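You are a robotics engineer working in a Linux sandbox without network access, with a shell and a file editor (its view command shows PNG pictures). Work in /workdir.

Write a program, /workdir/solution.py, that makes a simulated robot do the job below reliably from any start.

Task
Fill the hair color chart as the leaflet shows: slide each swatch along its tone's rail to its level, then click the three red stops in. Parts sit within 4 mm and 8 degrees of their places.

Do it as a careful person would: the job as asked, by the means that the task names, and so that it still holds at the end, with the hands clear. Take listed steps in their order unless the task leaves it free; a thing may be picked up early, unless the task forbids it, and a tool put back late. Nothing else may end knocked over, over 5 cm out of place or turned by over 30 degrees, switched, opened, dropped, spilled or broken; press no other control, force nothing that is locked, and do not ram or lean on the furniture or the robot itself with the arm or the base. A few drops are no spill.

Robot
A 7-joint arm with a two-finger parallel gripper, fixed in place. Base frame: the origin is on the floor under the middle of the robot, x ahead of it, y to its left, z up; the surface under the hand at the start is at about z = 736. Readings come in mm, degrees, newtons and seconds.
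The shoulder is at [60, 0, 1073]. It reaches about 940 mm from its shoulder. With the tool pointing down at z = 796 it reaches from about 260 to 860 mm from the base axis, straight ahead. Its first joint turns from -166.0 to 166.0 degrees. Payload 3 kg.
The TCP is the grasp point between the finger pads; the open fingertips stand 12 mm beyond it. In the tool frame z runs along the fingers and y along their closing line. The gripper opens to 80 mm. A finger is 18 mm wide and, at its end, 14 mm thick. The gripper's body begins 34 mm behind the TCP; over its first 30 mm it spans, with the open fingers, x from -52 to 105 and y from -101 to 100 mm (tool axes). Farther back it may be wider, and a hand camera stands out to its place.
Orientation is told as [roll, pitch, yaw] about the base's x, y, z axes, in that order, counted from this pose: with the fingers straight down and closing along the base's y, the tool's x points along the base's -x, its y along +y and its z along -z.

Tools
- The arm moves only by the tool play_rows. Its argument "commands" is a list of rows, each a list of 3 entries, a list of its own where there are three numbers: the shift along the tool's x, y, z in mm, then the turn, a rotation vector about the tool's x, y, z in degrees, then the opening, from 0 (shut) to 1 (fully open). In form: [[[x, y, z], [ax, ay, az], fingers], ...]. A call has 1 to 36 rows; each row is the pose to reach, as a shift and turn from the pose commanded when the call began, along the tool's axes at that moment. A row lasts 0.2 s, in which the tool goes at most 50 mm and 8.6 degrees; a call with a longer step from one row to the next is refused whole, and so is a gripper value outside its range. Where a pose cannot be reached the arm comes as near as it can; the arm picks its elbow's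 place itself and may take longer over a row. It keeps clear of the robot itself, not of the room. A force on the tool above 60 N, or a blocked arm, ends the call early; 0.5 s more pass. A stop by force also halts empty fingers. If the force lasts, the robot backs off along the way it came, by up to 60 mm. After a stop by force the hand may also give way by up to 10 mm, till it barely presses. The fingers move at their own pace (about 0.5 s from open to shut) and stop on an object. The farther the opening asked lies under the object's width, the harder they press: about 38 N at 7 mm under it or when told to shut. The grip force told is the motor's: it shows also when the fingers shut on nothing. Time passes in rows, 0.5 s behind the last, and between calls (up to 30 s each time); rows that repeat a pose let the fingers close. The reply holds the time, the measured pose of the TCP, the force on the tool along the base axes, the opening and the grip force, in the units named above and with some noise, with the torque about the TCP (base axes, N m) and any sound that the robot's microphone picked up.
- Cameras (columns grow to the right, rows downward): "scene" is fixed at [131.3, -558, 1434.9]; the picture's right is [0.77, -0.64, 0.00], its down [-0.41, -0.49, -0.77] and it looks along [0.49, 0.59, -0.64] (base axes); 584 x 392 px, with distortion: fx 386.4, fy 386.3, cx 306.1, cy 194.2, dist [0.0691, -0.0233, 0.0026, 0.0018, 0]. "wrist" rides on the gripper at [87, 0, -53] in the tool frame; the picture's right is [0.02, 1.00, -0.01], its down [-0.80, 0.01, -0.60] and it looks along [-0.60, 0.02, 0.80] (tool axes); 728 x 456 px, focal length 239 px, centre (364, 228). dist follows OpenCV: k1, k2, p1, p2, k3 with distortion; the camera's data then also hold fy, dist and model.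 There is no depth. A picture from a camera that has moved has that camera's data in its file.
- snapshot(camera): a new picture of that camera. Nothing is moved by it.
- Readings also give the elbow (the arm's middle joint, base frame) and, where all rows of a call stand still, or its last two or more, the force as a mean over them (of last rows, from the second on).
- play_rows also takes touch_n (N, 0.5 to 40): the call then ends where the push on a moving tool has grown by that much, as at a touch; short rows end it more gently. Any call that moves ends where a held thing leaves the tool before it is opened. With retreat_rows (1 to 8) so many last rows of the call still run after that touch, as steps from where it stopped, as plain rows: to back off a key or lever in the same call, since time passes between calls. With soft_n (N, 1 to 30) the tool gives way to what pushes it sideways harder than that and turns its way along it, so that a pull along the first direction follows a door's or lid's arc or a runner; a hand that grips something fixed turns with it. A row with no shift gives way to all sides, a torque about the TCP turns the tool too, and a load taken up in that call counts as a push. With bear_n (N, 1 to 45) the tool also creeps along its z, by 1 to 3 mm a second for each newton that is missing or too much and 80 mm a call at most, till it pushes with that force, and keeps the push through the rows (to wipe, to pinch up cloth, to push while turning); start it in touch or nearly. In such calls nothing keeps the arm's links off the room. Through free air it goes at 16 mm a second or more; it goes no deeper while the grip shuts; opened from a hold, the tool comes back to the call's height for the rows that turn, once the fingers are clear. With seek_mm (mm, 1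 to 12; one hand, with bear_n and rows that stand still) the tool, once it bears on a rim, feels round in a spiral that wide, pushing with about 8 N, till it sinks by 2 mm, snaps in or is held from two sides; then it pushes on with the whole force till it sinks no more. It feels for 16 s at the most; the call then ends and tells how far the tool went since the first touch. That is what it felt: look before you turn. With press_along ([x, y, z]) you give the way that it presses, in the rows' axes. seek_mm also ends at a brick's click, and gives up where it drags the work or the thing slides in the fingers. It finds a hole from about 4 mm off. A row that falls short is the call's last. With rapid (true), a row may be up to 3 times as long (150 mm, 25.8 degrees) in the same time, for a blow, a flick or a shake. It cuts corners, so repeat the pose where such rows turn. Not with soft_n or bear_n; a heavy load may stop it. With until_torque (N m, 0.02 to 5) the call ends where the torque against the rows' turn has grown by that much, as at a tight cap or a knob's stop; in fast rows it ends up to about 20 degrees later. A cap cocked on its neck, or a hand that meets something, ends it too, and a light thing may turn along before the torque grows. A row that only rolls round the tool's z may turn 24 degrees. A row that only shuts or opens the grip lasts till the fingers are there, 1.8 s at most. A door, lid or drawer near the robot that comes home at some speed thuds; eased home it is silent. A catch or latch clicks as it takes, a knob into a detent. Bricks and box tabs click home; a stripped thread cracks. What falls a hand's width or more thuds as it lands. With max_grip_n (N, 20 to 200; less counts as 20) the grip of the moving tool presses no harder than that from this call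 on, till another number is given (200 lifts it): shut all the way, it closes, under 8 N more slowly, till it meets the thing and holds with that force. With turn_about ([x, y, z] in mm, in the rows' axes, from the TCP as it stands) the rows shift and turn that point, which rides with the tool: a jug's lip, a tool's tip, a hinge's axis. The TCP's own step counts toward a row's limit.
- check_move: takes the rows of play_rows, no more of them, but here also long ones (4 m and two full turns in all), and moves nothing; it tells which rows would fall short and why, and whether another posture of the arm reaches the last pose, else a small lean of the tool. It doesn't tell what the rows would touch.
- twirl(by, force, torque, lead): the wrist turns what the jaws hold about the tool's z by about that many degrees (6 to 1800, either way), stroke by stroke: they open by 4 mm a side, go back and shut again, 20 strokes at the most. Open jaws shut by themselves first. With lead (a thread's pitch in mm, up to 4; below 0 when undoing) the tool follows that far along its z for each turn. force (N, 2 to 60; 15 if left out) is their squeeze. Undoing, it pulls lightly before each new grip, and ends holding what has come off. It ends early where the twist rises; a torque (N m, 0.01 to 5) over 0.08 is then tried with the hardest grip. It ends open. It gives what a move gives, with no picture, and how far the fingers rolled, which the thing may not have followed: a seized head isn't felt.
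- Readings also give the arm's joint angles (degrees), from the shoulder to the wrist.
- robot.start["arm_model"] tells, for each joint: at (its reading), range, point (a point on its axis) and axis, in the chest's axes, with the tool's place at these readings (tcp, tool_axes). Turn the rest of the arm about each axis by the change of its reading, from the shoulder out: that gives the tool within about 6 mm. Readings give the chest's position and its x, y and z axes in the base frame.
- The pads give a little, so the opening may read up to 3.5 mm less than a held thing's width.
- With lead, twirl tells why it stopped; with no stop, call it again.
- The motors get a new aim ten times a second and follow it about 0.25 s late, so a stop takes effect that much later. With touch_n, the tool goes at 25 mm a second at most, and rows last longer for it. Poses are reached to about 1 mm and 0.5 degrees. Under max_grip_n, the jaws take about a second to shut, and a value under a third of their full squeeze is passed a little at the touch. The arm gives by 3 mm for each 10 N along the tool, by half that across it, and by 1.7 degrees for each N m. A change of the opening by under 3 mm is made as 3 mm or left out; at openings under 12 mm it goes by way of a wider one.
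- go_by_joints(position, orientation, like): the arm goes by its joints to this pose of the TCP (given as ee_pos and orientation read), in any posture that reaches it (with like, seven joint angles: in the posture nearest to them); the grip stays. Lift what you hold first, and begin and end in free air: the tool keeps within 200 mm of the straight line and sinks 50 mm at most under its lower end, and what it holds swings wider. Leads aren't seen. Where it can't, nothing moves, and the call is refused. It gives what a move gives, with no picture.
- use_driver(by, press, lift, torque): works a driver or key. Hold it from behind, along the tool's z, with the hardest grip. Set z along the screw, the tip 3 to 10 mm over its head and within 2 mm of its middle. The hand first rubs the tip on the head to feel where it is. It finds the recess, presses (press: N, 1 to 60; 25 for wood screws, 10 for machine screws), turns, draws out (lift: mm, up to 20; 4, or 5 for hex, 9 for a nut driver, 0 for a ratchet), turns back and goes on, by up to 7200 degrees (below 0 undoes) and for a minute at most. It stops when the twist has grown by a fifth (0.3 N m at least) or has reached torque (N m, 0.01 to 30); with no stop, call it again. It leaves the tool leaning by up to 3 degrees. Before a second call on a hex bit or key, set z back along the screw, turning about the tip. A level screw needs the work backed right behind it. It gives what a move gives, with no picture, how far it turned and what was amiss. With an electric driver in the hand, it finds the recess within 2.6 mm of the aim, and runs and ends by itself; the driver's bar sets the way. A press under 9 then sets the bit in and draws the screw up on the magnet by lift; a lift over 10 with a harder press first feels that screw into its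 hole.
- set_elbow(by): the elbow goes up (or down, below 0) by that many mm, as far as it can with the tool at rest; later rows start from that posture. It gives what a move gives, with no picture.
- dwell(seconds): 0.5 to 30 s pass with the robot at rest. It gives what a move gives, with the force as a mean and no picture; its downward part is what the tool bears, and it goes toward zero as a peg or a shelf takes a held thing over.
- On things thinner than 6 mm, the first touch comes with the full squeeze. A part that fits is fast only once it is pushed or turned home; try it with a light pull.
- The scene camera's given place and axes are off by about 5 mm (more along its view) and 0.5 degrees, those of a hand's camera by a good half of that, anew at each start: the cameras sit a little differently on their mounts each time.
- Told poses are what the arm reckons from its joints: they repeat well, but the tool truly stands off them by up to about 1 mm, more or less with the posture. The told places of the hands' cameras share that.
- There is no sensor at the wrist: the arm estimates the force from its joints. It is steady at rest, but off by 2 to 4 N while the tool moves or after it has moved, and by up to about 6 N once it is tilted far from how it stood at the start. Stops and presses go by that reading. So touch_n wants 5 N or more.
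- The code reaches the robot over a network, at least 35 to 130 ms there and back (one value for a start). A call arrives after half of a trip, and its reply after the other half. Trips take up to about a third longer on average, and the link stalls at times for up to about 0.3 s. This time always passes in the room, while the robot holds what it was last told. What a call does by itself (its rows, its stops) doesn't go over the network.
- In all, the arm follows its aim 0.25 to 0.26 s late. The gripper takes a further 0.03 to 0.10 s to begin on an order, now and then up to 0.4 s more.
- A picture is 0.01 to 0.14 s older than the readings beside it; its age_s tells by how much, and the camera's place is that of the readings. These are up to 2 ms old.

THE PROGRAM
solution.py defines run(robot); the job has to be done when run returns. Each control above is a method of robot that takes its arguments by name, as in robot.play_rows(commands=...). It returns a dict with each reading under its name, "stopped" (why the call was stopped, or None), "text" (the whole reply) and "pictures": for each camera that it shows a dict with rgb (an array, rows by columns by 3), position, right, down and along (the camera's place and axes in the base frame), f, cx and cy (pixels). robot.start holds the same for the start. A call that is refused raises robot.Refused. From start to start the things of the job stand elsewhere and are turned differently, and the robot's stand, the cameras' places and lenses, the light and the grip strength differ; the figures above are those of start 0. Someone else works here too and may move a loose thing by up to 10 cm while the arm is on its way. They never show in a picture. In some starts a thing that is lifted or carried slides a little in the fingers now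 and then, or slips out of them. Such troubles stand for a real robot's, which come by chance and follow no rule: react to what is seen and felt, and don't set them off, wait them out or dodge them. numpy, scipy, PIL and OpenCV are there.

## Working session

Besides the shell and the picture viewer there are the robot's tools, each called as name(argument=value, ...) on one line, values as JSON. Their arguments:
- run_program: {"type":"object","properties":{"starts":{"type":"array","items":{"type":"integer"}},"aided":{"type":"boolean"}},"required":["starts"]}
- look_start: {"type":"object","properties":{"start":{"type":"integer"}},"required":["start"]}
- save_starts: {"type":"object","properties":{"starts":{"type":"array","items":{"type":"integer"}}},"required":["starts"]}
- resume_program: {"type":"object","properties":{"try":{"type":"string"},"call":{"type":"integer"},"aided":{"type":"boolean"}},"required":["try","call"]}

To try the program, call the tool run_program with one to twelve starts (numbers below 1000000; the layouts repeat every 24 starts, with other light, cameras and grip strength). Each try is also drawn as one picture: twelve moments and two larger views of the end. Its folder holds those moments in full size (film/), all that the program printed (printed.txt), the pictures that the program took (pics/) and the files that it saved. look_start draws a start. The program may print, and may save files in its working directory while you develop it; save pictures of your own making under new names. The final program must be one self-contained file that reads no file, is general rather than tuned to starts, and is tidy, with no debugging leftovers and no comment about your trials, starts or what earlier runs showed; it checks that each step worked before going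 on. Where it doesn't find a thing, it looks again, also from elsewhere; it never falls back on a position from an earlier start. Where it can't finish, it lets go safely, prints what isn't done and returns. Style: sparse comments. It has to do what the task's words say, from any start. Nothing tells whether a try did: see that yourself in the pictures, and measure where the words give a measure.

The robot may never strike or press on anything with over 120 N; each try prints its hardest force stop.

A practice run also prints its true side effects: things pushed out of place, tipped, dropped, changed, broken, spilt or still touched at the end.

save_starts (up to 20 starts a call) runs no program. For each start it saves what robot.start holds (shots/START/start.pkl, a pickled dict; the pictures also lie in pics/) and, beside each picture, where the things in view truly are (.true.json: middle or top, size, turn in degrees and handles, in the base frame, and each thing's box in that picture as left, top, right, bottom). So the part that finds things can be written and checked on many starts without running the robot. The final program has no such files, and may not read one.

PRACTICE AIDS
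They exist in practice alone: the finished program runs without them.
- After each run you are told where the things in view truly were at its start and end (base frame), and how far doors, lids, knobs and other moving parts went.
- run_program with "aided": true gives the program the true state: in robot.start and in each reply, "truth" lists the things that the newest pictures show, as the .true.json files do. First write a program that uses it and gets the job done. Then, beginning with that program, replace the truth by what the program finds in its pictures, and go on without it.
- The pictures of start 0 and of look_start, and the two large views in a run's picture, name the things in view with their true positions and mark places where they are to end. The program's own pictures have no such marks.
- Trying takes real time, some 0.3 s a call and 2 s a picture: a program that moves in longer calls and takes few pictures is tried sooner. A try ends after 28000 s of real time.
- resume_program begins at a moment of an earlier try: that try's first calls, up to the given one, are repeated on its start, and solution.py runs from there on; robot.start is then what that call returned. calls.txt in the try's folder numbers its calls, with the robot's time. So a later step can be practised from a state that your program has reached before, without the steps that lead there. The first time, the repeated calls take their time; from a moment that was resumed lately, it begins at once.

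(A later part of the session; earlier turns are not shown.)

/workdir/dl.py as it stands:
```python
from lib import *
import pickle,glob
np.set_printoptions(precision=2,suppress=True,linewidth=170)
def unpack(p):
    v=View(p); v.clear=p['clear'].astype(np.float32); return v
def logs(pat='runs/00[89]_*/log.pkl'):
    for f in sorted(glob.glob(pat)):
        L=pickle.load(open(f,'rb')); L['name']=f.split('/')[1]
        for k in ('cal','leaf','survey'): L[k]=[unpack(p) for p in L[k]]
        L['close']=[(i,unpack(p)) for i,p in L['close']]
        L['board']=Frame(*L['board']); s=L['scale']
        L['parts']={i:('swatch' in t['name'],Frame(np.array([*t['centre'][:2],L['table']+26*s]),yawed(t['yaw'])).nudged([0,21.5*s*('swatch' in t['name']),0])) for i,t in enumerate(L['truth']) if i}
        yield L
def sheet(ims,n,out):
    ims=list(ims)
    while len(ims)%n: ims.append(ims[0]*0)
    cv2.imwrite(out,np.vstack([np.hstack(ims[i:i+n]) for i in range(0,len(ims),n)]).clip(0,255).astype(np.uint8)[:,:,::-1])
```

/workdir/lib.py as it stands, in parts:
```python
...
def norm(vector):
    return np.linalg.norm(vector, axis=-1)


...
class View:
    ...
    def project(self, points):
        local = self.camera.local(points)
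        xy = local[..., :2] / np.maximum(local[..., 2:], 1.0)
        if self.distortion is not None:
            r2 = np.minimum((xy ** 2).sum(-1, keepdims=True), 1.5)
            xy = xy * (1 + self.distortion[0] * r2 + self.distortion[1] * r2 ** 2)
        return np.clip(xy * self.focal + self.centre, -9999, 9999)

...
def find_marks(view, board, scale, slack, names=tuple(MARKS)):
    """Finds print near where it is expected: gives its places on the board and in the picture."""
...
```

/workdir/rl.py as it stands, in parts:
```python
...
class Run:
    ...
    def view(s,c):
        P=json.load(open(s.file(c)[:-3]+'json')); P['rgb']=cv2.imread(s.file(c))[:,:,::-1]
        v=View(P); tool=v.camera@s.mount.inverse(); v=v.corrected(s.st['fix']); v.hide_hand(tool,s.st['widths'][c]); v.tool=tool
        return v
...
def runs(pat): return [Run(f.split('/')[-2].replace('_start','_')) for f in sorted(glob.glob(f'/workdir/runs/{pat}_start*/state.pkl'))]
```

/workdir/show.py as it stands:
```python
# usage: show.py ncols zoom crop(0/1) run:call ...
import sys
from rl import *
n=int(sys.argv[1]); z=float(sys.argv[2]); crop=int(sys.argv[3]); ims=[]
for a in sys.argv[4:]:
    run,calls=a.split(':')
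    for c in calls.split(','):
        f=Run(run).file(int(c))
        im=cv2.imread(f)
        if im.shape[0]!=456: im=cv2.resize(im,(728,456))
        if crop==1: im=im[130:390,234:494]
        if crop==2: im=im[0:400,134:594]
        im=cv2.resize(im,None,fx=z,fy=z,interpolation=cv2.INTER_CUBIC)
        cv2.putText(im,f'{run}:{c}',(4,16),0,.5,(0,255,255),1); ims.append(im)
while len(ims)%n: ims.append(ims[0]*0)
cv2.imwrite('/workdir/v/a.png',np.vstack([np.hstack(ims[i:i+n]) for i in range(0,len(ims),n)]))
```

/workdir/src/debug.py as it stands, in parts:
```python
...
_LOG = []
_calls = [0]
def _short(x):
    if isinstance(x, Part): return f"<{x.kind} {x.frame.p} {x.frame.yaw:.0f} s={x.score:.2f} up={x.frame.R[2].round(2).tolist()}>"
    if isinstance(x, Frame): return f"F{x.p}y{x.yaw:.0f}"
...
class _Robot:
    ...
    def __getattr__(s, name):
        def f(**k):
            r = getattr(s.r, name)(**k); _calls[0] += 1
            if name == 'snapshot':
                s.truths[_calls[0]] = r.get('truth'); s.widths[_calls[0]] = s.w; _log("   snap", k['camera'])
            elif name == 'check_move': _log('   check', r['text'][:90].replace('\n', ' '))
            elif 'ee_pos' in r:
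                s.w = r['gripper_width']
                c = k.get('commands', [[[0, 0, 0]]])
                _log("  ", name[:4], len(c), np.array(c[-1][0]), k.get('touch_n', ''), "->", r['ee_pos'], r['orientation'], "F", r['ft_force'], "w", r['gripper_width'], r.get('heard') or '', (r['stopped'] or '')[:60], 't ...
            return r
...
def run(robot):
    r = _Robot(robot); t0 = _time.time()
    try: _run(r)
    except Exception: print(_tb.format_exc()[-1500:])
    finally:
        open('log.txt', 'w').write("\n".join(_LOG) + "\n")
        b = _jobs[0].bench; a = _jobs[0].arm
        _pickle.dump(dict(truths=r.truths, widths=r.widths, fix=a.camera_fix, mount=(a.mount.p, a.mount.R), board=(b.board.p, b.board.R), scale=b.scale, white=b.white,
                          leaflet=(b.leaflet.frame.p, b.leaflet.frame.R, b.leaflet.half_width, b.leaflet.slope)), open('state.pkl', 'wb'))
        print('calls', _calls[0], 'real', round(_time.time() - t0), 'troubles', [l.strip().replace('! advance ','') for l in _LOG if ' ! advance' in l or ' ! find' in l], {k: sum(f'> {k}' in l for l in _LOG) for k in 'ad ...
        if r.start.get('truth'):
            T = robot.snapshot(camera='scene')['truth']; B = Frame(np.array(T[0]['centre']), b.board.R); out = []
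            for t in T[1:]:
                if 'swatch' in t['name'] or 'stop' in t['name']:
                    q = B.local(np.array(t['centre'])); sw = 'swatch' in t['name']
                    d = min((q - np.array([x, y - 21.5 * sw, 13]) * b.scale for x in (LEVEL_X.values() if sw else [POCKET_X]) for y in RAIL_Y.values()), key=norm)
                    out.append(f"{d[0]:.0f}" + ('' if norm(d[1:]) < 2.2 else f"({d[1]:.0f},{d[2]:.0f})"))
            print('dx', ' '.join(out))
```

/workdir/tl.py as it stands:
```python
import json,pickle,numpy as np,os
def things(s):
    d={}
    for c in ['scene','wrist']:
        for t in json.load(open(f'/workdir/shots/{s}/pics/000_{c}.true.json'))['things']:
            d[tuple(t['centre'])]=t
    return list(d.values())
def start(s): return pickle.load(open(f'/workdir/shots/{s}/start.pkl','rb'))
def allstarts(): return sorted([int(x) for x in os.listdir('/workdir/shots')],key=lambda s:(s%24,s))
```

run_program(starts=[16,17,18,19,20,21], aided=true)

```text
start 16: the program ran to its end; ended at 5517 s after 2743 calls; force stops 0; side effects: none; picture: runs/015_start16/film.png
truly, at the start (base frame, mm): color chart board middle [655.0, -15.0, 761.0], turned -98.0 degrees; hair swatch middle [454.0, -235.0, 762.0], turned -33.0 degrees; hair swatch middle [628.0, -303.0, 762.0], turned -98.0 degrees; hair swatch middle [598.0, -507.0, 762.0], turned 164.0 degrees; hair swatch middle [456.0, 441.0, 762.0], turned 100.0 degrees; hair swatch middle [454.0, 6.0, 762.0], turned 61.0 degrees; hair swatch middle [511.0, 185.0, 762.0], turned -155.0 degrees; hair swatch middle [748.0, 244.0, 762.0], turned -176.0 degrees; hair swatch middle [448.0, 140.0, 762.0], turned -101.0 degrees; hair swatch middle [534.0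, -232.0, 762.0], turned 12.0 degrees; hair swatch middle [333.0, -334.0, 762.0], turned 112.0 degrees; hair swatch middle [641.0, 217.0, 762.0], turned 115.0 degrees; hair swatch middle [664.0, -212.0, 762.0], turned 1.0 degrees; rail stop middle [485.0, -352.0, 762.0], turned -101.0 degrees; rail stop middle [451.0, 266.0, 762.0], turned 49.0 degrees; rail stop middle [714.0, -264.0, 762.0], turned 112.0 degrees
truly, at the end (base frame, mm): color chart board middle [651.0, -17.0, 761.0], turned -99.0 degrees; hair swatch middle [722.0, 25.0, 775.0], turned -99.0 degrees; hair swatch middle [650.0, 36.0, 775.0], turned -99.0 degrees; hair swatch middle [577.0, 48.0, 775.0], turned -99.0 degrees; hair swatch middle [717.0, -7.0, 775.0], turned -99.0 degrees; hair swatch middle [644.0, 4.0, 775.0], turned -100.0 degrees; hair swatch middle [572.0, 16.0, 775.0], turned -99.0 degrees; hair swatch middle [712.0, -39.0, 775.0], turned -99.0 degrees; hair swatch middle [639.0, -28.0, 775.0], turned -100.0 degrees; hair swatch middle [567.0, -16.0, 775.0], turned -100.0 degrees; hair swatch middle [707.0, -71.0, 775.0], turned -99.0 degrees; hair swatch middle [634.0, -60.0, 775.0], turned -100.0 degrees; hair swatch middle [562.0, -49.0, 775.0], turned -98.0 degrees; rail stop middle [485.0, -353.0, 762.0], turned -101.0 degrees; rail stop middle [723.0, -107.0, 775.0], turned -100.0 degrees; color chart leaflet middle [909.0, -41.0, 890.0], turned -98.0 degrees
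Not fitted: the stop of rail N, the stop of rail C, the stop of rail V. Gave up at the stop of rail N: it doesn't go into the pocket.
calls 2742 real 4829 troubles ['189 the arm was stopped on its way', '205 the arm was stopped on its way', "515 it doesn't go into the pocket", "878 it doesn't go into the pocket", '1123 the arm was stopped on its way', "1605 it doesn't go into the pocket", '1723 the arm was stopped on its way', "2704 it doesn't go into the pocket"] {'advance': 36, 'move_aside': 10, 'survey': 20, 'look_around': 52, 'find_fallen': 104, 'follow_board': 12, 'clear_around': 0}
dx -1 0 0 -0 1 0 -0 1 0 0 1 2 281(-48,-12) -325(-182,-12) -1

start 17: the program ran to its end; ended at 13944 s after 6941 calls; force stops 2, the hardest at 79 N; side effects: none; picture: runs/015_start17/film.png
truly, at the start (base frame, mm): color chart board middle [475.0, 529.0, 750.0], turned -59.0 degrees; hair swatch middle [410.0, 719.0, 750.0], turned -173.0 degrees; hair swatch middle [619.0, 387.0, 750.0], turned -45.0 degrees; hair swatch middle [490.0, 252.0, 750.0], turned -41.0 degrees; hair swatch middle [535.0, 147.0, 750.0], turned 170.0 degrees; hair swatch middle [271.0, 815.0, 750.0], turned 32.0 degrees; hair swatch middle [364.0, 285.0, 750.0], turned 113.0 degrees; hair swatch middle [793.0, 246.0, 750.0], turned -80.0 degrees; hair swatch middle [90.0, 719.0, 750.0], turned -110.0 degrees; hair swatch middle [742.0, 113.0, 750.0], turned -94.0 degrees; hair swatch middle [265.0, 651.0, 750.0], turned 17.0 degrees; hair swatch middle [744.0, 349.0, 750.0], turned 146.0 degrees; hair swatch middle [411.0, 814.0, 750.0], turned -146.0 degrees; rail stop middle [569.0, 254.0, 750.0], turned 131.0 degrees; rail stop middle [196.0, 586.0, 750.0], turned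 -18.0 degrees; rail stop middle [624.0, 312.0, 750.0], turned 169.0 degrees
truly, at the end (base frame, mm): color chart board middle [474.0, 528.0, 750.0], turned -60.0 degrees; hair swatch middle [502.0, 602.0, 762.0], turned -60.0 degrees; hair swatch middle [442.0, 567.0, 762.0], turned -60.0 degrees; hair swatch middle [381.0, 532.0, 762.0], turned -60.0 degrees; hair swatch middle [517.0, 575.0, 762.0], turned -60.0 degrees; hair swatch middle [457.0, 540.0, 762.0], turned -60.0 degrees; hair swatch middle [396.0, 505.0, 762.0], turned -60.0 degrees; hair swatch middle [533.0, 549.0, 762.0], turned -60.0 degrees; hair swatch middle [472.0, 514.0, 762.0], turned -60.0 degrees; hair swatch middle [412.0, 479.0, 762.0], turned -60.0 degrees; hair swatch middle [549.0, 522.0, 762.0], turned -60.0 degrees; hair swatch middle [487.0, 487.0, 762.0], turned -60.0 degrees; hair swatch middle [427.0, 452.0, 762.0], turned -60.0 degrees; rail stop middle [487.0, 189.0, 750.0], turned 66.0 degrees; rail stop middle [196.0, 586.0, 750.0], turned -18.0 degrees; rail stop middle [582.0, 505.0, 762.0], turned -60.0 degrees
Not fitted: the stop of rail N, the stop of rail C, the stop of rail V. Gave up at the stop of rail N: it doesn't go into the pocket.
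calls 6940 real 11520 troubles ["1057 it doesn't go into the pocket", "1444 it doesn't go into the pocket", '1819 the arm was stopped on its way', "2949 it doesn't go into the pocket", "3310 it doesn't go into the pocket", "3672 it doesn't go into the pocket", "4034 it doesn't go into the pocket", "4396 it doesn't go into the pocket", "4758 it doesn't go into the pocket", "5120 it doesn't go into the pocket", "5482 it doesn't go into the pocket", "5844 it doesn't go into the pocket", "6206 it doesn't go into the pocket", "6568 it doesn't go into the pocket", "6930 it doesn't go into the pocket"] {'advance': 36, 'move_aside': 7, 'survey': 71, 'look_around': 208, 'find_fallen': 417, 'follow_board': 18, 'clear_around': 0}
dx -0 0 -0 -0 0 0 -0 -0 -0 0 -0 0 226(-100,-12) -263(-153,-12) -0

start 18: the program ran to its end; ended at 12747 s after 6402 calls; force stops 0; side effects: none; picture: runs/015_start18/film.png
truly, at the start (base frame, mm): color chart board middle [633.0, -33.0, 744.0], turned 3.0 degrees; hair swatch middle [357.0, -282.0, 745.0], turned -68.0 degrees; hair swatch middle [679.0, 250.0, 745.0], turned 128.0 degrees; hair swatch middle [658.0, -271.0, 745.0], turned -111.0 degrees; hair swatch middle [473.0, -242.0, 745.0], turned -4.0 degrees; hair swatch middle [630.0, 173.0, 745.0], turned 95.0 degrees; hair swatch middle [599.0, -355.0, 745.0], turned 5.0 degrees; hair swatch middle [753.0, -334.0, 745.0], turned -11.0 degrees; hair swatch middle [400.0, 403.0, 745.0], turned -83.0 degrees; hair swatch middle [442.0, 30.0, 745.0], turned -38.0 degrees; hair swatch middle [484.0, 274.0, 745.0], turned -86.0 degrees; hair swatch middle [671.0, 427.0, 745.0], turned 97.0 degrees; hair swatch middle [368.0, -143.0, 745.0], turned 177.0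 degrees; rail stop middle [719.0, -228.0, 745.0], turned -163.0 degrees; rail stop middle [538.0, 241.0, 745.0], turned 34.0 degrees; rail stop middle [453.0, -130.0, 745.0], turned -86.0 degrees
truly, at the end (base frame, mm): color chart board middle [632.0, -34.0, 744.0], turned 3.0 degrees; hair swatch middle [579.0, 25.0, 756.0], turned 3.0 degrees; hair swatch middle [582.0, -45.0, 756.0], turned 3.0 degrees; hair swatch middle [586.0, -115.0, 756.0], turned 3.0 degrees; hair swatch middle [610.0, 26.0, 756.0], turned 3.0 degrees; hair swatch middle [613.0, -44.0, 756.0], turned 3.0 degrees; hair swatch middle [617.0, -114.0, 756.0], turned 3.0 degrees; hair swatch middle [641.0, 28.0, 756.0], turned 3.0 degrees; hair swatch middle [644.0, -43.0, 756.0], turned 3.0 degrees; hair swatch middle [647.0, -113.0, 756.0], turned 3.0 degrees; hair swatch middle [671.0, 30.0, 756.0], turned 2.0 degrees; hair swatch middle [675.0, -41.0, 756.0], turned 2.0 degrees; hair swatch middle [678.0, -111.0, 756.0], turned 2.0 degrees; rail stop middle [703.0, 52.0, 756.0], turned 3.0 degrees; rail stop middle [606.0, 199.0, 745.0], turned 16.0 degrees; rail stop middle [453.0, -130.0, 745.0], turned -86.0 degrees
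Not fitted: the stop of rail N, the stop of rail C, the stop of rail V. Gave up at the stop of rail N: it doesn't go into the pocket.
calls 6401 real 11130 troubles ["62 it doesn't go into the pocket", '103 the arm was stopped on its way', "281 it doesn't go into the pocket", '468 the arm was stopped on its way', "864 it doesn't go into the pocket", '1209 the arm was stopped on its way', "1291 it doesn't go into the pocket", "1681 it doesn't go into the pocket", "2061 it doesn't go into the pocket", "2440 it doesn't go into the pocket", "2817 it doesn't go into the pocket", "3205 it doesn't go into the pocket", "3585 it doesn't go into the pocket", '3961 the arm was stopped on its way', "4061 it doesn't go into the pocket", "4447 it doesn't go into the pocket", "4817 it doesn't go into the pocket", "5179 it doesn't go into the pocket", "5558 it doesn't go into the pocket", '5916 the arm was stopped on its way', "5998 it doesn't go into the pocket", "6391 it doesn't go into the pocket"] {'advance': 37, 'move_aside': 2, 'survey': 64, 'look_around': 186, 'find_fallen': 364, 'follow_board': 26, 'clear_around': 0}
dx 0 -1 -0 0 -0 0 1 -0 -1 -0 0 -0 1 -89(152,-11) -258(-28,-11)

start 19: the program ran to its end; ended at 561 s after 380 calls; force stops 0; side effects: none; picture: runs/015_start19/film.png
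truly, at the start (base frame, mm): color chart board middle [661.0, 38.0, 753.0], turned -82.0 degrees; hair swatch middle [407.0, -79.0, 754.0], turned -6.0 degrees; hair swatch middle [471.0, 116.0, 754.0], turned 140.0 degrees; hair swatch middle [461.0, 237.0, 754.0], turned 153.0 degrees; hair swatch middle [752.0, -226.0, 754.0], turned 156.0 degrees; hair swatch middle [782.0, 261.0, 754.0], turned 3.0 degrees; hair swatch middle [532.0, -450.0, 754.0], turned -16.0 degrees; hair swatch middle [634.0, -162.0, 754.0], turned 95.0 degrees; hair swatch middle [654.0, -328.0, 754.0], turned 169.0 degrees; hair swatch middle [568.0, 276.0, 754.0], turned -135.0 degrees; hair swatch middle [847.0, 347.0, 754.0], turned -65.0 degrees; hair swatch middle [660.0, 239.0, 754.0], turned 62.0 degrees; hair swatch middle [409.0, -366.0, 754.0], turned 26.0 degrees; rail stop middle [499.0, -305.0, 754.0], turned 23.0 degrees; rail stop middle [570.0, 425.0, 754.0], turned 35.0 degrees; rail stop middle [535.0, -135.0, 754.0], turned -64.0 degrees
truly, at the end (base frame, mm): color chart board middle [661.0, 38.0, 753.0], turned -82.0 degrees; hair swatch middle [716.0, 98.0, 766.0], turned -82.0 degrees; hair swatch middle [645.0, 88.0, 766.0], turned -82.0 degrees; hair swatch middle [573.0, 78.0, 766.0], turned -82.0 degrees; hair swatch middle [721.0, 66.0, 766.0], turned -82.0 degrees; hair swatch middle [649.0, 57.0, 766.0], turned -82.0 degrees; hair swatch middle [577.0, 47.0, 766.0], turned -82.0 degrees; hair swatch middle [725.0, 35.0, 766.0], turned -82.0 degrees; hair swatch middle [653.0, 25.0, 766.0], turned -83.0 degrees; hair swatch middle [581.0, 16.0, 765.0], turned -83.0 degrees; hair swatch middle [847.0, 347.0, 754.0], turned -65.0 degrees; hair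 swatch middle [660.0, 239.0, 754.0], turned 62.0 degrees; rail stop middle [499.0, -305.0, 754.0], turned 23.0 degrees; rail stop middle [570.0, 425.0, 754.0], turned 35.0 degrees; rail stop middle [535.0, -135.0, 754.0], turned -64.0 degrees
Not fitted: swatch 9N, swatch 9C, swatch 9V, the stop of rail N, the stop of rail C, the stop of rail V. Gave up at swatch 9N: the hand can't get at it.
calls 379 real 536 troubles ["302 the hand can't get at it", "306 the hand can't get at it", "310 the hand can't get at it", "314 the hand can't get at it", "318 the hand can't get at it", "322 the hand can't get at it", "326 the hand can't get at it", "330 the hand can't get at it", "334 the hand can't get at it", "338 the hand can't get at it", "342 the hand can't get at it", "346 the hand can't get at it", "350 the hand can't get at it", "354 the hand can't get at it", "358 the hand can't get at it", "362 the hand can't get at it", "366 the hand can't get at it", "370 the hand can't get at it", "374 the hand can't get at it", "378 the hand can't get at it"] {'advance': 29, 'move_aside': 0, 'survey': 1, 'look_around': 1, 'find_fallen': 0, 'follow_board': 0, 'clear_around': 20}
dx -1 -0 0 0 -1 -0 -0 -0 -1 -230(163,-12) -148(35,-12) -472(22,-12)

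start 20: the program ran to its end; ended at 904 s after 610 calls; force stops 0; side effects: none; picture: runs/015_start20/film.png
truly, at the start (base frame, mm): color chart board middle [646.0, 83.0, 747.0], turned 97.0 degrees; hair swatch middle [515.0, -172.0, 748.0], turned -33.0 degrees; hair swatch middle [628.0, -180.0, 748.0], turned 25.0 degrees; hair swatch middle [532.0, 267.0, 748.0], turned -79.0 degrees; hair swatch middle [344.0, 320.0, 748.0], turned -139.0 degrees; hair swatch middle [451.0, -291.0, 748.0], turned -122.0 degrees; hair swatch middle [454.0, 415.0, 748.0], turned -68.0 degrees; hair swatch middle [630.0, 438.0, 748.0], turned -97.0 degrees; hair swatch middle [419.0, 85.0, 748.0], turned 153.0 degrees; hair swatch middle [762.0, 431.0, 748.0], turned 154.0 degrees; hair swatch middle [712.0, 336.0, 748.0], turned -60.0 degrees; hair swatch middle [479.0, -410.0, 748.0], turned -129.0 degrees; hair swatch middle [723.0, -143.0, 748.0], turned -25.0 degrees; rail stop middle [461.0, -98.0, 748.0], turned 36.0 degrees; rail stop middle [724.0, 250.0, 748.0], turned 137.0 degrees; rail stop middle [855.0, -262.0, 748.0], turned 91.0 degrees
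truly, at the end (base frame, mm): color chart board middle [646.0, 83.0, 747.0], turned 97.0 degrees; hair swatch middle [587.0, 22.0, 760.0], turned 97.0 degrees; hair swatch middle [662.0, 31.0, 760.0], turned 97.0 degrees; hair swatch middle [736.0, 40.0, 760.0], turned 97.0 degrees; hair swatch middle [584.0, 55.0, 760.0], turned 97.0 degrees; hair swatch middle [658.0, 64.0, 760.0], turned 97.0 degrees; hair swatch middle [732.0, 73.0, 760.0], turned 97.0 degrees; hair swatch middle [580.0, 87.0, 760.0], turned 97.0 degrees; hair swatch middle [654.0, 96.0, 760.0], turned 97.0 degrees; hair swatch middle [728.0, 105.0, 760.0], turned 97.0 degrees; hair swatch middle [576.0, 120.0, 760.0], turned 96.0 degrees; hair swatch middle [649.0, 129.0, 760.0], turned 97.0 degrees; hair swatch middle [723.0, 138.0, 760.0], turned 97.0 degrees; rail stop middle [624.0, 160.0, 760.0], turned -83.0 degrees; rail stop middle [549.0, 151.0, 760.0], turned 97.0 degrees; rail stop middle [698.0, 169.0, 760.0], turned 97.0 degrees
The chart is filled and its three stops are in.
calls 609 real 935 troubles ['50 the arm was stopped on its way', '281 the arm was stopped on its way', "465 it doesn't go into the pocket"] {'advance': 22, 'move_aside': 3, 'survey': 1, 'look_around': 3, 'find_fallen': 1, 'follow_board': 11, 'clear_around': 0}
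dx -0 -0 -0 0 0 0 -0 -0 -0 0 0 0 -0 -0 -0

start 21: the program ran to its end; ended at 775 s after 511 calls; force stops 0; side effects: none; picture: runs/015_start21/film.png
truly, at the start (base frame, mm): color chart board middle [679.0, 78.0, 759.0], turned -101.0 degrees; hair swatch middle [762.0, 455.0, 760.0], turned 55.0 degrees; hair swatch middle [546.0, 372.0, 760.0], turned -152.0 degrees; hair swatch middle [469.0, -209.0, 760.0], turned -6.0 degrees; hair swatch middle [669.0, -187.0, 760.0], turned -36.0 degrees; hair swatch middle [501.0, 175.0, 760.0], turned 27.0 degrees; hair swatch middle [740.0, -224.0, 760.0], turned -143.0 degrees; hair swatch middle [826.0, -91.0, 760.0], turned 87.0 degrees; hair swatch middle [454.0, 349.0, 760.0], turned -170.0 degrees; hair swatch middle [559.0, -147.0, 760.0], turned -133.0 degrees; hair swatch middle [446.0, -15.0, 760.0], turned 151.0 degrees; hair swatch middle [778.0, 333.0, 760.0], turned 55.0 degrees; hair swatch middle [844.0, -335.0, 760.0], turned -139.0 degrees; rail stop middle [624.0, -342.0, 760.0], turned 67.0 degrees; rail stop middle [682.0, 224.0, 760.0], turned -11.0 degrees; rail stop middle [550.0, -80.0, 760.0], turned 81.0 degrees
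truly, at the end (base frame, mm): color chart board middle [679.0, 78.0, 759.0], turned -101.0 degrees; hair swatch middle [753.0, 118.0, 772.0], turned -101.0 degrees; hair swatch middle [680.0, 132.0, 772.0], turned -101.0 degrees; hair swatch middle [607.0, 146.0, 772.0], turned -101.0 degrees; hair swatch middle [746.0, 86.0, 772.0], turned -101.0 degrees; hair swatch middle [674.0, 100.0, 772.0], turned -101.0 degrees; hair swatch middle [600.0, 114.0, 772.0], turned -101.0 degrees; hair swatch middle [739.0, 54.0, 772.0], turned -101.0 degrees; hair swatch middle [667.0, 68.0, 772.0], turned -101.0 degrees; hair swatch middle [595.0, 82.0, 772.0], turned -101.0 degrees; hair swatch middle [733.0, 23.0, 772.0], turned -101.0 degrees; hair swatch middle [661.0, 37.0, 772.0], turned -102.0 degrees; hair swatch middle [588.0, 51.0, 772.0], turned -102.0 degrees; rail stop middle [603.0, 13.0, 772.0], turned -101.0 degrees; rail stop middle [676.0, -1.0, 772.0], turned -101.0 degrees; rail stop middle [749.0, -15.0, 772.0], turned -101.0 degrees
The chart is filled and its three stops are in.
calls 510 real 804 troubles ["222 the fingers don't hold it"] {'advance': 18, 'move_aside': 2, 'survey': 1, 'look_around': 1, 'find_fallen': 0, 'follow_board': 6, 'clear_around': 0}
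dx -1 -1 -0 -1 -0 0 -0 -0 0 -1 -1 -0 0 -0 -1
```

```bash
cd /workdir
for r in 16 17 18 20 21; do echo == $r; n=$(grep -m1 "> click" runs/015_start$r/log.txt | awk '{print $1}'); ./lg 015_$r $n $((n+22)) | grep -v "play\|snap wrist" | head -8; done; ./lg 015_17 600 700 | grep -v "play\|snap wrist" | head -40
```

```text
== 16
 541 > push_home N
 541 > click N
 548 > let_go F[ 727.5 -104.3 787.3]y-98
 550 > find stop N
 550 > examine <stop [ 727.5 -104.3 787.3] -98 s=0.00> F[ 728.4 -103.5 810.9]y-98
 556 > look_around [ 727.5 -104.3 787.3]
 560 > find_fallen stop [ 727.5 -104.3 787.3]
== 17
 453 > push_home N
 453 > click N
 454 > let_go F[583.6 505.8 774. ]y-60
 456 > find stop N
 456 > examine <stop [583.6 505.8 774. ] -60 s=0.00> F[583.7 505.9 801.7]y-60
 462 > look_around [583.6 505.8 774. ]
 466 > find_fallen stop [583.6 505.8 774. ]
 474 fit_fallen 4 <stop [584. 506.6 773.6] 118 s=0.18 up=[-0.1,0.03,0.99]>
== 18
 521 > push_home N
 521 > click N
 526 > let_go F[701.4 51.7 768. ]y3
 528 > find stop N
 528 > examine <stop [701.4 51.7 768. ] 3 s=0.00> F[702.5 51.9 796. ]y3
 534 < recognize <stop [702.4 51.2 768. ] 3 s=0.94>
 538 > look_around [701.4 51.7 768. ]
 542 > find_fallen stop [701.4 51.7 768. ]
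== 20
 518 > push_home N
 518 > click N
 523 > let_go F[549.2 151.2 773.3]y97
 525 > find stop N
 525 > examine <stop [549.2 151.2 773.3] 97 s=0.00> F[549.3 151.2 800.6]y97
 527 < recognize <stop [548.5 151.6 773.3] 96 s=0.94>
 529 < recognize <stop [548.6 150.4 773.3] 99 s=0.94>
 529 < board_is_in_place True
== 21
 425 > push_home N
 425 > click N
 432 > let_go F[748.6 -14.5 785.6]y-101
 434 > find stop N
 434 > examine <stop [748.6 -14.5 785.6] -101 s=0.00> F[748.8 -14.3 812.8]y-101
 440 < recognize <stop [749.1 -15.1 785.6] -101 s=0.96>
 442 < recognize <stop [748.3 -15.9 785.6] -100 s=0.96>
 442 < board_is_in_place True
 603 fit_fallen 4 <stop [583.9 507. 773. ] -57 s=0.23 up=[0.14,-0.14,0.98]>
 603 > place_in_rail <stop [583.9 507. 773. ] -57 s=0.23 up=[0.14,-0.14,0.98]> N
 603 > advance <stop [583.9 507. 773. ] -57 s=0.23 up=[0.14,-0.14,0.98]> N
 603 > place_in_rail <stop [583.9 507. 773. ] -57 s=0.23 up=[0.14,-0.14,0.98]> N
 603 > any_grasp <stop [583.9 507. 773. ] -57 s=0.23 up=[0.14,-0.14,0.98]>
 604 check every row is in reach
 604 < any_grasp G([ 2.1 -0.9 -0.6] yaw-181 lean11 w14 o30 c19 land[-0.05,0.14,-0.99] rest(0,0,-1))
 604 > move_aside <stop [583.9 507. 773. ] -57 s=0.23 up=[0.14,-0.14,0.98]> G([ 2.1 -0.9 -0.6] yaw-181 lean11 w14 o30 c19 land[-0.05,0.14,-0.99] rest(0,0,-1)) [G([ 0. 0. 
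 604 > free_place <stop [583.9 507. 773. ] -57 s=0.23 up=[0.14,-0.14,0.98]> G([ 2.1 -0.9 -0.6] yaw-181 lean11 w14 o30 c19 land[-0.05,0.14,-0.99] rest(0,0,-1)) [G([ 0. 0. 
 605 check every row is in reach
 607 < is_bare True
 607 < free_place [F[660.1 433.1 764.4]y-57,F[660.1 433.1 762.5]y-57]
 607 > take <stop [583.9 507. 773. ] -57 s=0.23 up=[0.14,-0.14,0.98]> G([ 2.1 -0.9 -0.6] yaw-181 lean11 w14 o30 c19 land[-0.05,0.14,-0.99] rest(0,0,-1))
 611 > lift
 612 > put_down F[660.1 433.1 764.4]y-57
 615 < put_down True
 615 > let_go None
 617 > find stop N
 617 > look_around [660.4 430.7 765.6]
 621 > examine <stop [660.1 432.9 762.5] 121 s=0.95> F[660.1 432.9 760.2]y121
 623 < recognize <stop [659.9 432.5 762.5] 121 s=0.97>
 625 < recognize <stop [659.6 432.6 762.5] 121 s=0.94>
 625 > place_in_rail <stop [659.9 432.5 762.5] 121 s=0.97> N
 625 > advance <stop [659.9 432.5 762.5] 121 s=0.97> N
 625 > place_in_rail <stop [659.9 432.5 762.5] 121 s=0.97> N
 625 > take <stop [659.9 432.5 762.5] 121 s=0.97> G([ 0. 0. -2.3] yaw-180 lean0 w12 o27 c0 land rest)
 629 > lift
 630 > lower_into_pocket N
 632 < board_is_in_place False
 632 > follow_board
 638 > push_home N
 638 > click N
 639 > let_go F[583.1 504.8 774. ]y-60
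 641 > find stop N
 641 > examine <stop [583.1 504.8 774. ] -60 s=0.00> F[582. 505.9 801. ]y-60
 647 > find_fallen stop [583.1 504.8 774. ]
 656 fit_fallen 4 <stop [583.1 504.5 773.5] -62 s=0.23 up=[0.1,0.11,0.99]>
 664 fit_fallen 4 <stop [583.2 505.3 773.2] 118 s=0.20 up=[-0.12,-0.0,0.99]>
 664 > look_around [583.1 504.8 774. ]
 668 > look_around [660.4 430.7 765.6]
```

```bash
cd /workdir && ./lg 015_19 294 302; ls runs/015_start17/pics | wc -l; ls runs/015_start17/pics | tail -3; grep -c "follow_board" runs/015_start2[01]/log.txt
```

```text
 294 snap wrist
 294 < recognize <7V [602.1 17.4 778.1] -84 s=0.95>
 295 play 5 [39.3 2.3 18.6] -> [600.7,38.0,828.5] [0.0,0.0,97.9] F [1.1,0.4,0.4] w 21.1 
 296 snap wrist
 297 play 15 [ 15.6 58.2 -18.9] -> [545.2,15.0,847.8] [0.1,0.1,-172.6] F [0.3,0.3,-0.6] w 21.1 
 298 snap wrist
 298 < recognize <7V [601.9 17.4 778.1] -84 s=0.96>
 298 < board_is_in_place True
 298 > place_in_rail <7V [602.1 17.4 778.1] -84 s=0.95> V
 298 < place_in_rail 12.22
 298 > fit 9N N
 298 > find 9N N
 298 > examine <9N [866.6 354.5 766.3] -65 s=0.89> F[545.2 15. 847.8]y8
 299 play 14 [ 285.4 -297.2 36.2] -> [788.8,347.2,811.9] [-0.1,19.8,-172.3] F [1.2,1.3,0.0] w 21.1 
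 300 snap wrist
 300 < recognize <9N [866.7 354.6 766.3] -65 s=0.95>
 301 play 7 [-20.1 0. 24.2] -> [778.2,345.8,781.8] [-0.3,39.9,-172.8] F [1.1,2.6,-0.5] w 21.1 
 302 snap wrist
 302 < recognize <9N [866.9 354.6 766.3] -65 s=0.95>
 302 > place_in_rail <9N [866.7 354.6 766.3] -65 s=0.95> N
 302 > advance <9N [866.7 354.6 766.3] -65 s=0.95> N
 302 > place_in_rail <9N [866.7 354.6 766.3] -65 s=0.95> N
 302 > any_grasp <9N [866.7 354.6 766.3] -65 s=0.95>
 302 > clear_around <9N [866.7 354.6 766.3] -65 s=0.95>
 302 ! clear_around the hand can't get at it
 302 ! advance the hand can't get at it
 302 > recover
 302 > find 9N N
 302 > examine <9N [866.7 354.6 766.3] -65 s=0.95> F[778.2 345.8 781.8]y7
6310
997_wrist.png
999_wrist.json
999_wrist.png
runs/015_start20/log.txt:11
runs/015_start21/log.txt:6
```

```bash
cd /workdir && python - <<'E'
D='/workdir/src/debug.py'
s=open(D).read()
s=s.replace("""            r = getattr(s.r, name)(**k); _calls[0] += 1
""","""            if _time.time() - _T0[0] > _LIMIT[0]: raise RuntimeError('watchdog')
            r = getattr(s.r, name)(**k); _calls[0] += 1
""").replace("_calls = [0]\n","_calls = [0]\n_T0, _LIMIT = [_time.time()], [1800]\n").replace("[-1500:]","[-500:]")
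open(D,'w').write(s)
E
python show.py 3 1.0 2 015_17:458,460,462 015_16:552,554,556 015_18:530,532,534
```

```text
(no output)
```

View /workdir/v/a.png

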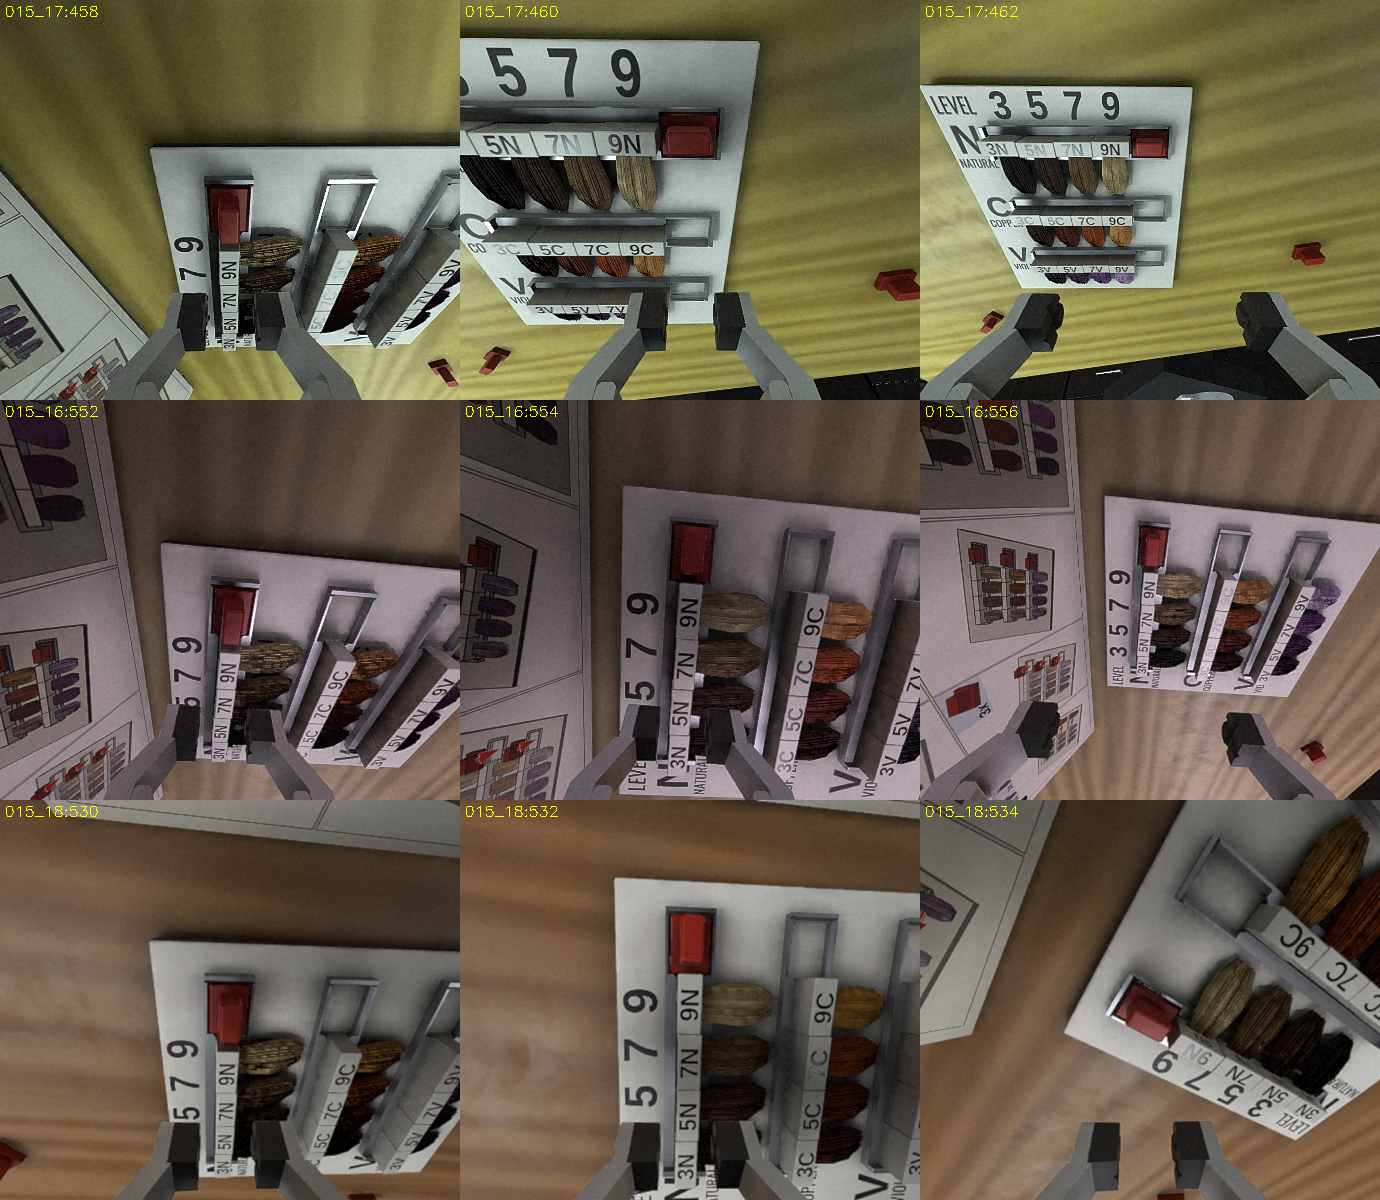

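```bash
cd /workdir && cat > st.py <<'E'
import sys,glob,re,collections
C=collections.Counter(); B=collections.Counter()
for f in sorted(glob.glob(f'runs/{sys.argv[1]}_*/log.txt')):
    L=open(f).read().split('\n'); run=f.split('/')[1].replace('start','')
    for i,l in enumerate(L):
        if '> examine' in l and int(l.split()[0])<int(sys.argv[2]):
            pat='';j=i+1
            while j<len(L) and not re.search(r'< examine|> (look_around|find_fallen|examine|survey|board_is)',L[j]):
                if '> recognize' in L[j]: pat+='+' if '< recognize' in L[j+1] else '-'
                j+=1
            ok=j<len(L) and bool(re.search('< examine|board_is',L[j]))
            C['stop' if '<stop' in l else 'sw', 'new' if 's=0.00' not in l else 'placed',pat,ok]+=1
            if len(pat)>2 and ok or not ok: print(run,l[:60].strip(),pat,ok)
        if '< board_is_in' in l and int(l.split()[0])<int(sys.argv[2]): B[l.split()[-1]]+=1
for k in sorted(C): print(k,C[k])
print(B)
E
python st.py 015 560 | tail -50
```

```text
015_16 116 > examine <3V [601.4  45.3 787.3] -98 s=0.00 up=[0.0, 0 +-+ True
015_16 122 > examine <5N [436.6 437.1 775.2] 101 s=0.93 up=[0.0, 0 +---- False
015_16 136 > examine <5N [504.9 400.7 775.2] 110 s=0.93 up=[0.0, 0 +-+ True
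015_16 160 > examine <5N [742.6  -6.  787.3] -98 s=0.00 up=[0.0, 0 +-+ True
015_16 270 > examine <5C [669.    4.3 787.3] -98 s=0.00 up=[0.0, 0 +-+ True
015_16 298 > examine <5V [596.2  13.8 787.3] -98 s=0.00 up=[0.0, 0 +-+ True
015_16 330 > examine <7C [470.2 134.4 775.2] -102 s=0.93 up=[0.0, +-+ True
015_16 354 > examine <7C [664.6 -27.3 787.3] -98 s=0.00 up=[0.0, 0 +-+ True
015_16 434 > examine <9C [660.2 -58.9 787.3] -98 s=0.00 up=[0.0, 0 +-+ True
015_16 464 > examine <9V [587.1 -49.1 787.3] -98 s=0.00 up=[0.0, 0 +-+ True
015_16 470 > examine <stop [ 711.7 -264.2  775.2] 116 s=0.96 up=[0 +-+ True
015_16 550 > examine <stop [ 727.5 -104.3  787.3] -98 s=0.00 up=[0 --- False
015_17 92 > examine <3V [503.6 267.4 762.5] -41 s=0.96 up=[0.0, 0 +-+ True
015_17 164 > examine <5C [126.8 616.5 762.5] -28 s=0.00 up=[0.0, 0 +-+ True
015_17 332 > examine <9N [260.8 670.  762.5] 16 s=0.94 up=[0.0, 0. +-+ True
015_17 434 > examine <stop [624.1 311.2 762.5] -11 s=0.96 up=[0.0, +-+ True
015_17 456 > examine <stop [583.6 505.8 774. ] -60 s=0.00 up=[0.0, --- False
015_18 338 > examine <7C [419.9 404.7 756.5] -83 s=0.97 up=[0.0, 0 +-+ True
015_18 366 > examine <7V [455.   46.3 756.5] -38 s=0.97 up=[0.0, 0 +-+ True
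015_18 398 > examine <9N [504.3 273.6 756.5] -86 s=0.94 up=[0.0, 0 +-+ True
015_18 528 > examine <stop [701.4  51.7 768. ] 3 s=0.00 up=[0.0, 0 --+-- False
015_19 40 > examine <3N [409.9 -58.3 766.3] -6 s=0.96 up=[0.0, 0. --- False
015_19 72 > examine <3N [737.8 100.3 778.1] -82 s=0.00 up=[0.0, 0 +-+ True
015_19 100 > examine <3C [666.1  90.7 778.1] -82 s=0.00 up=[0.0, 0 +-+ True
015_19 128 > examine <3V [594.4  81.2 778.1] -82 s=0.00 up=[0.0, 0 +-+ True
015_19 156 > examine <5N [741.8  69.9 778.1] -82 s=0.00 up=[0.0, 0 +-+ True
015_19 236 > examine <7N [746.   38.4 778.1] -82 s=0.00 up=[0.0, 0 +-+ True
015_19 264 > examine <7C [674.5  28.1 778.1] -82 s=0.00 up=[0.0, 0 +-+ True
015_19 292 > examine <7V [602.7  19.5 778.1] -82 s=0.00 up=[0.0, 0 +-+ True
015_20 56 > examine <3N [514.6 -15.1 761. ] -103 s=0.91 up=[0.0, --++- False
015_20 243 > examine <5V [474.3 423.7 761. ] -68 s=0.96 up=[0.0, 0 +-+ True
015_20 383 > examine <9N [730.8 346.  761. ] -60 s=0.91 up=[0.0, 0 +-+ True
015_21 434 > examine <stop [748.6 -14.5 785.6] -101 s=0.00 up=[0.0 --++ True
015_21 465 > examine <stop [676.1  -0.3 785.6] -101 s=0.00 up=[0.0 +-+ True
015_21 501 > examine <stop [603.6  13.8 785.6] -101 s=0.00 up=[0.0 --++ True
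('stop', 'new', '++', True) 7
('stop', 'new', '+-+', True) 2
('stop', 'placed', '++', True) 4
('stop', 'placed', '+-+', True) 1
('stop', 'placed', '--++', True) 2
('stop', 'placed', '--+--', False) 1
('stop', 'placed', '---', False) 2
('sw', 'new', '++', True) 88
('sw', 'new', '+-+', True) 9
('sw', 'new', '+----', False) 1
('sw', 'new', '--++-', False) 1
('sw', 'new', '---', False) 1
('sw', 'placed', '++', True) 66
('sw', 'placed', '+-+', True) 16
Counter({'True': 126, 'False': 33})
```

```bash
cd /workdir && cat > t10.py <<'E'
from rl import *
for R in runs('015'):
    out=[]
    for l in R.lines:
        if '< board_is_in_place False' in l and int(l.split()[0])<600:
            c=int(l.split()[0]); v=R.view(c)
            pl,px=find_marks(v,R.board,R.scale,4); m=norm(v.project(R.board(pl*R.scale))-px)
            out.append((c,len(m),round(float(np.median(m)),1) if len(m) else None))
    print(R.name,out)
E
python t10.py; cat t5.py | head -40
```

```text
015_16 [(231, 2, 7.6), (451, 0, None), (504, 0, None), (535, 0, None)]
015_17 [(415, 1, 1.0), (432, 1, 0.7), (447, 1, 1.6)]
015_18 [(51, 2, 1.6), (189, 6, 1.5), (270, 8, 1.1), (379, 1, 1.2), (396, 1, 0.7), (411, 2, 1.6), (439, 2, 1.3), (456, 1, 1.6), (485, 0, None), (502, 1, 0.6), (515, 1, 1.3)]
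015_19 []
015_20 [(396, 1, 0.2), (424, 1, 0.3), (441, 1, 0.4), (454, 0, None), (482, 0, None), (499, 1, 0.2), (512, 1, 0.1), (540, 7, 0.2), (556, 0, None), (587, 1, 0.1)]
015_21 [(358, 0, None), (389, 1, 0.2), (406, 1, 0.1), (419, 1, 0.3), (471, 2, 0.1), (488, 1, 0.3)]
from dl import *
from tl import *
import time
leaf={}
for L in logs():
    leaf[int(L['name'].split('start')[1])]=find_leaflet(L['leaf'],L['board'],L['table'])
class R: pass
for s in range(24):
    r=R(); r.start=start(s); T=things(s)
    j=Job(r); b=j.bench
    b.scale=sc=T[0]['size'][1]/260; tz=T[0]['foot_top_z'][0]
    b.board=Frame(np.array([*T[0]['centre'][:2],tz+12*sc]),yawed(T[0]['yaw']))
    b.leaflet=leaf.get(s,Leaflet(Frame(np.array([3000.,0,0]),np.eye(3)),200,.5))
    b.loose=[Part('3N' if 'swatch' in t['name'] else STOP,Frame(np.array([*t['centre'][:2],tz+26*sc]),yawed(t['yaw'])).nudged([0,21.5*sc*('swatch' in t['name']),0])) for t in T[1:]]
    out=[];t0=time.time()
    for p in list(b.loose):
        g,d=j.choose_grasp(p,'N')
        if not d:
            out.append((round(j.arm.radius(p.frame.p)),g and (round(g.cost),round(norm(lean_of(g.hold))),round(g.width/sc),round(j.arm.posture(p.frame@g.hold)[0]))))
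    print(s,len(T),s in leaf,len(j.rail_grasps('3N','N')),out,round(time.time()-t0,1))
```

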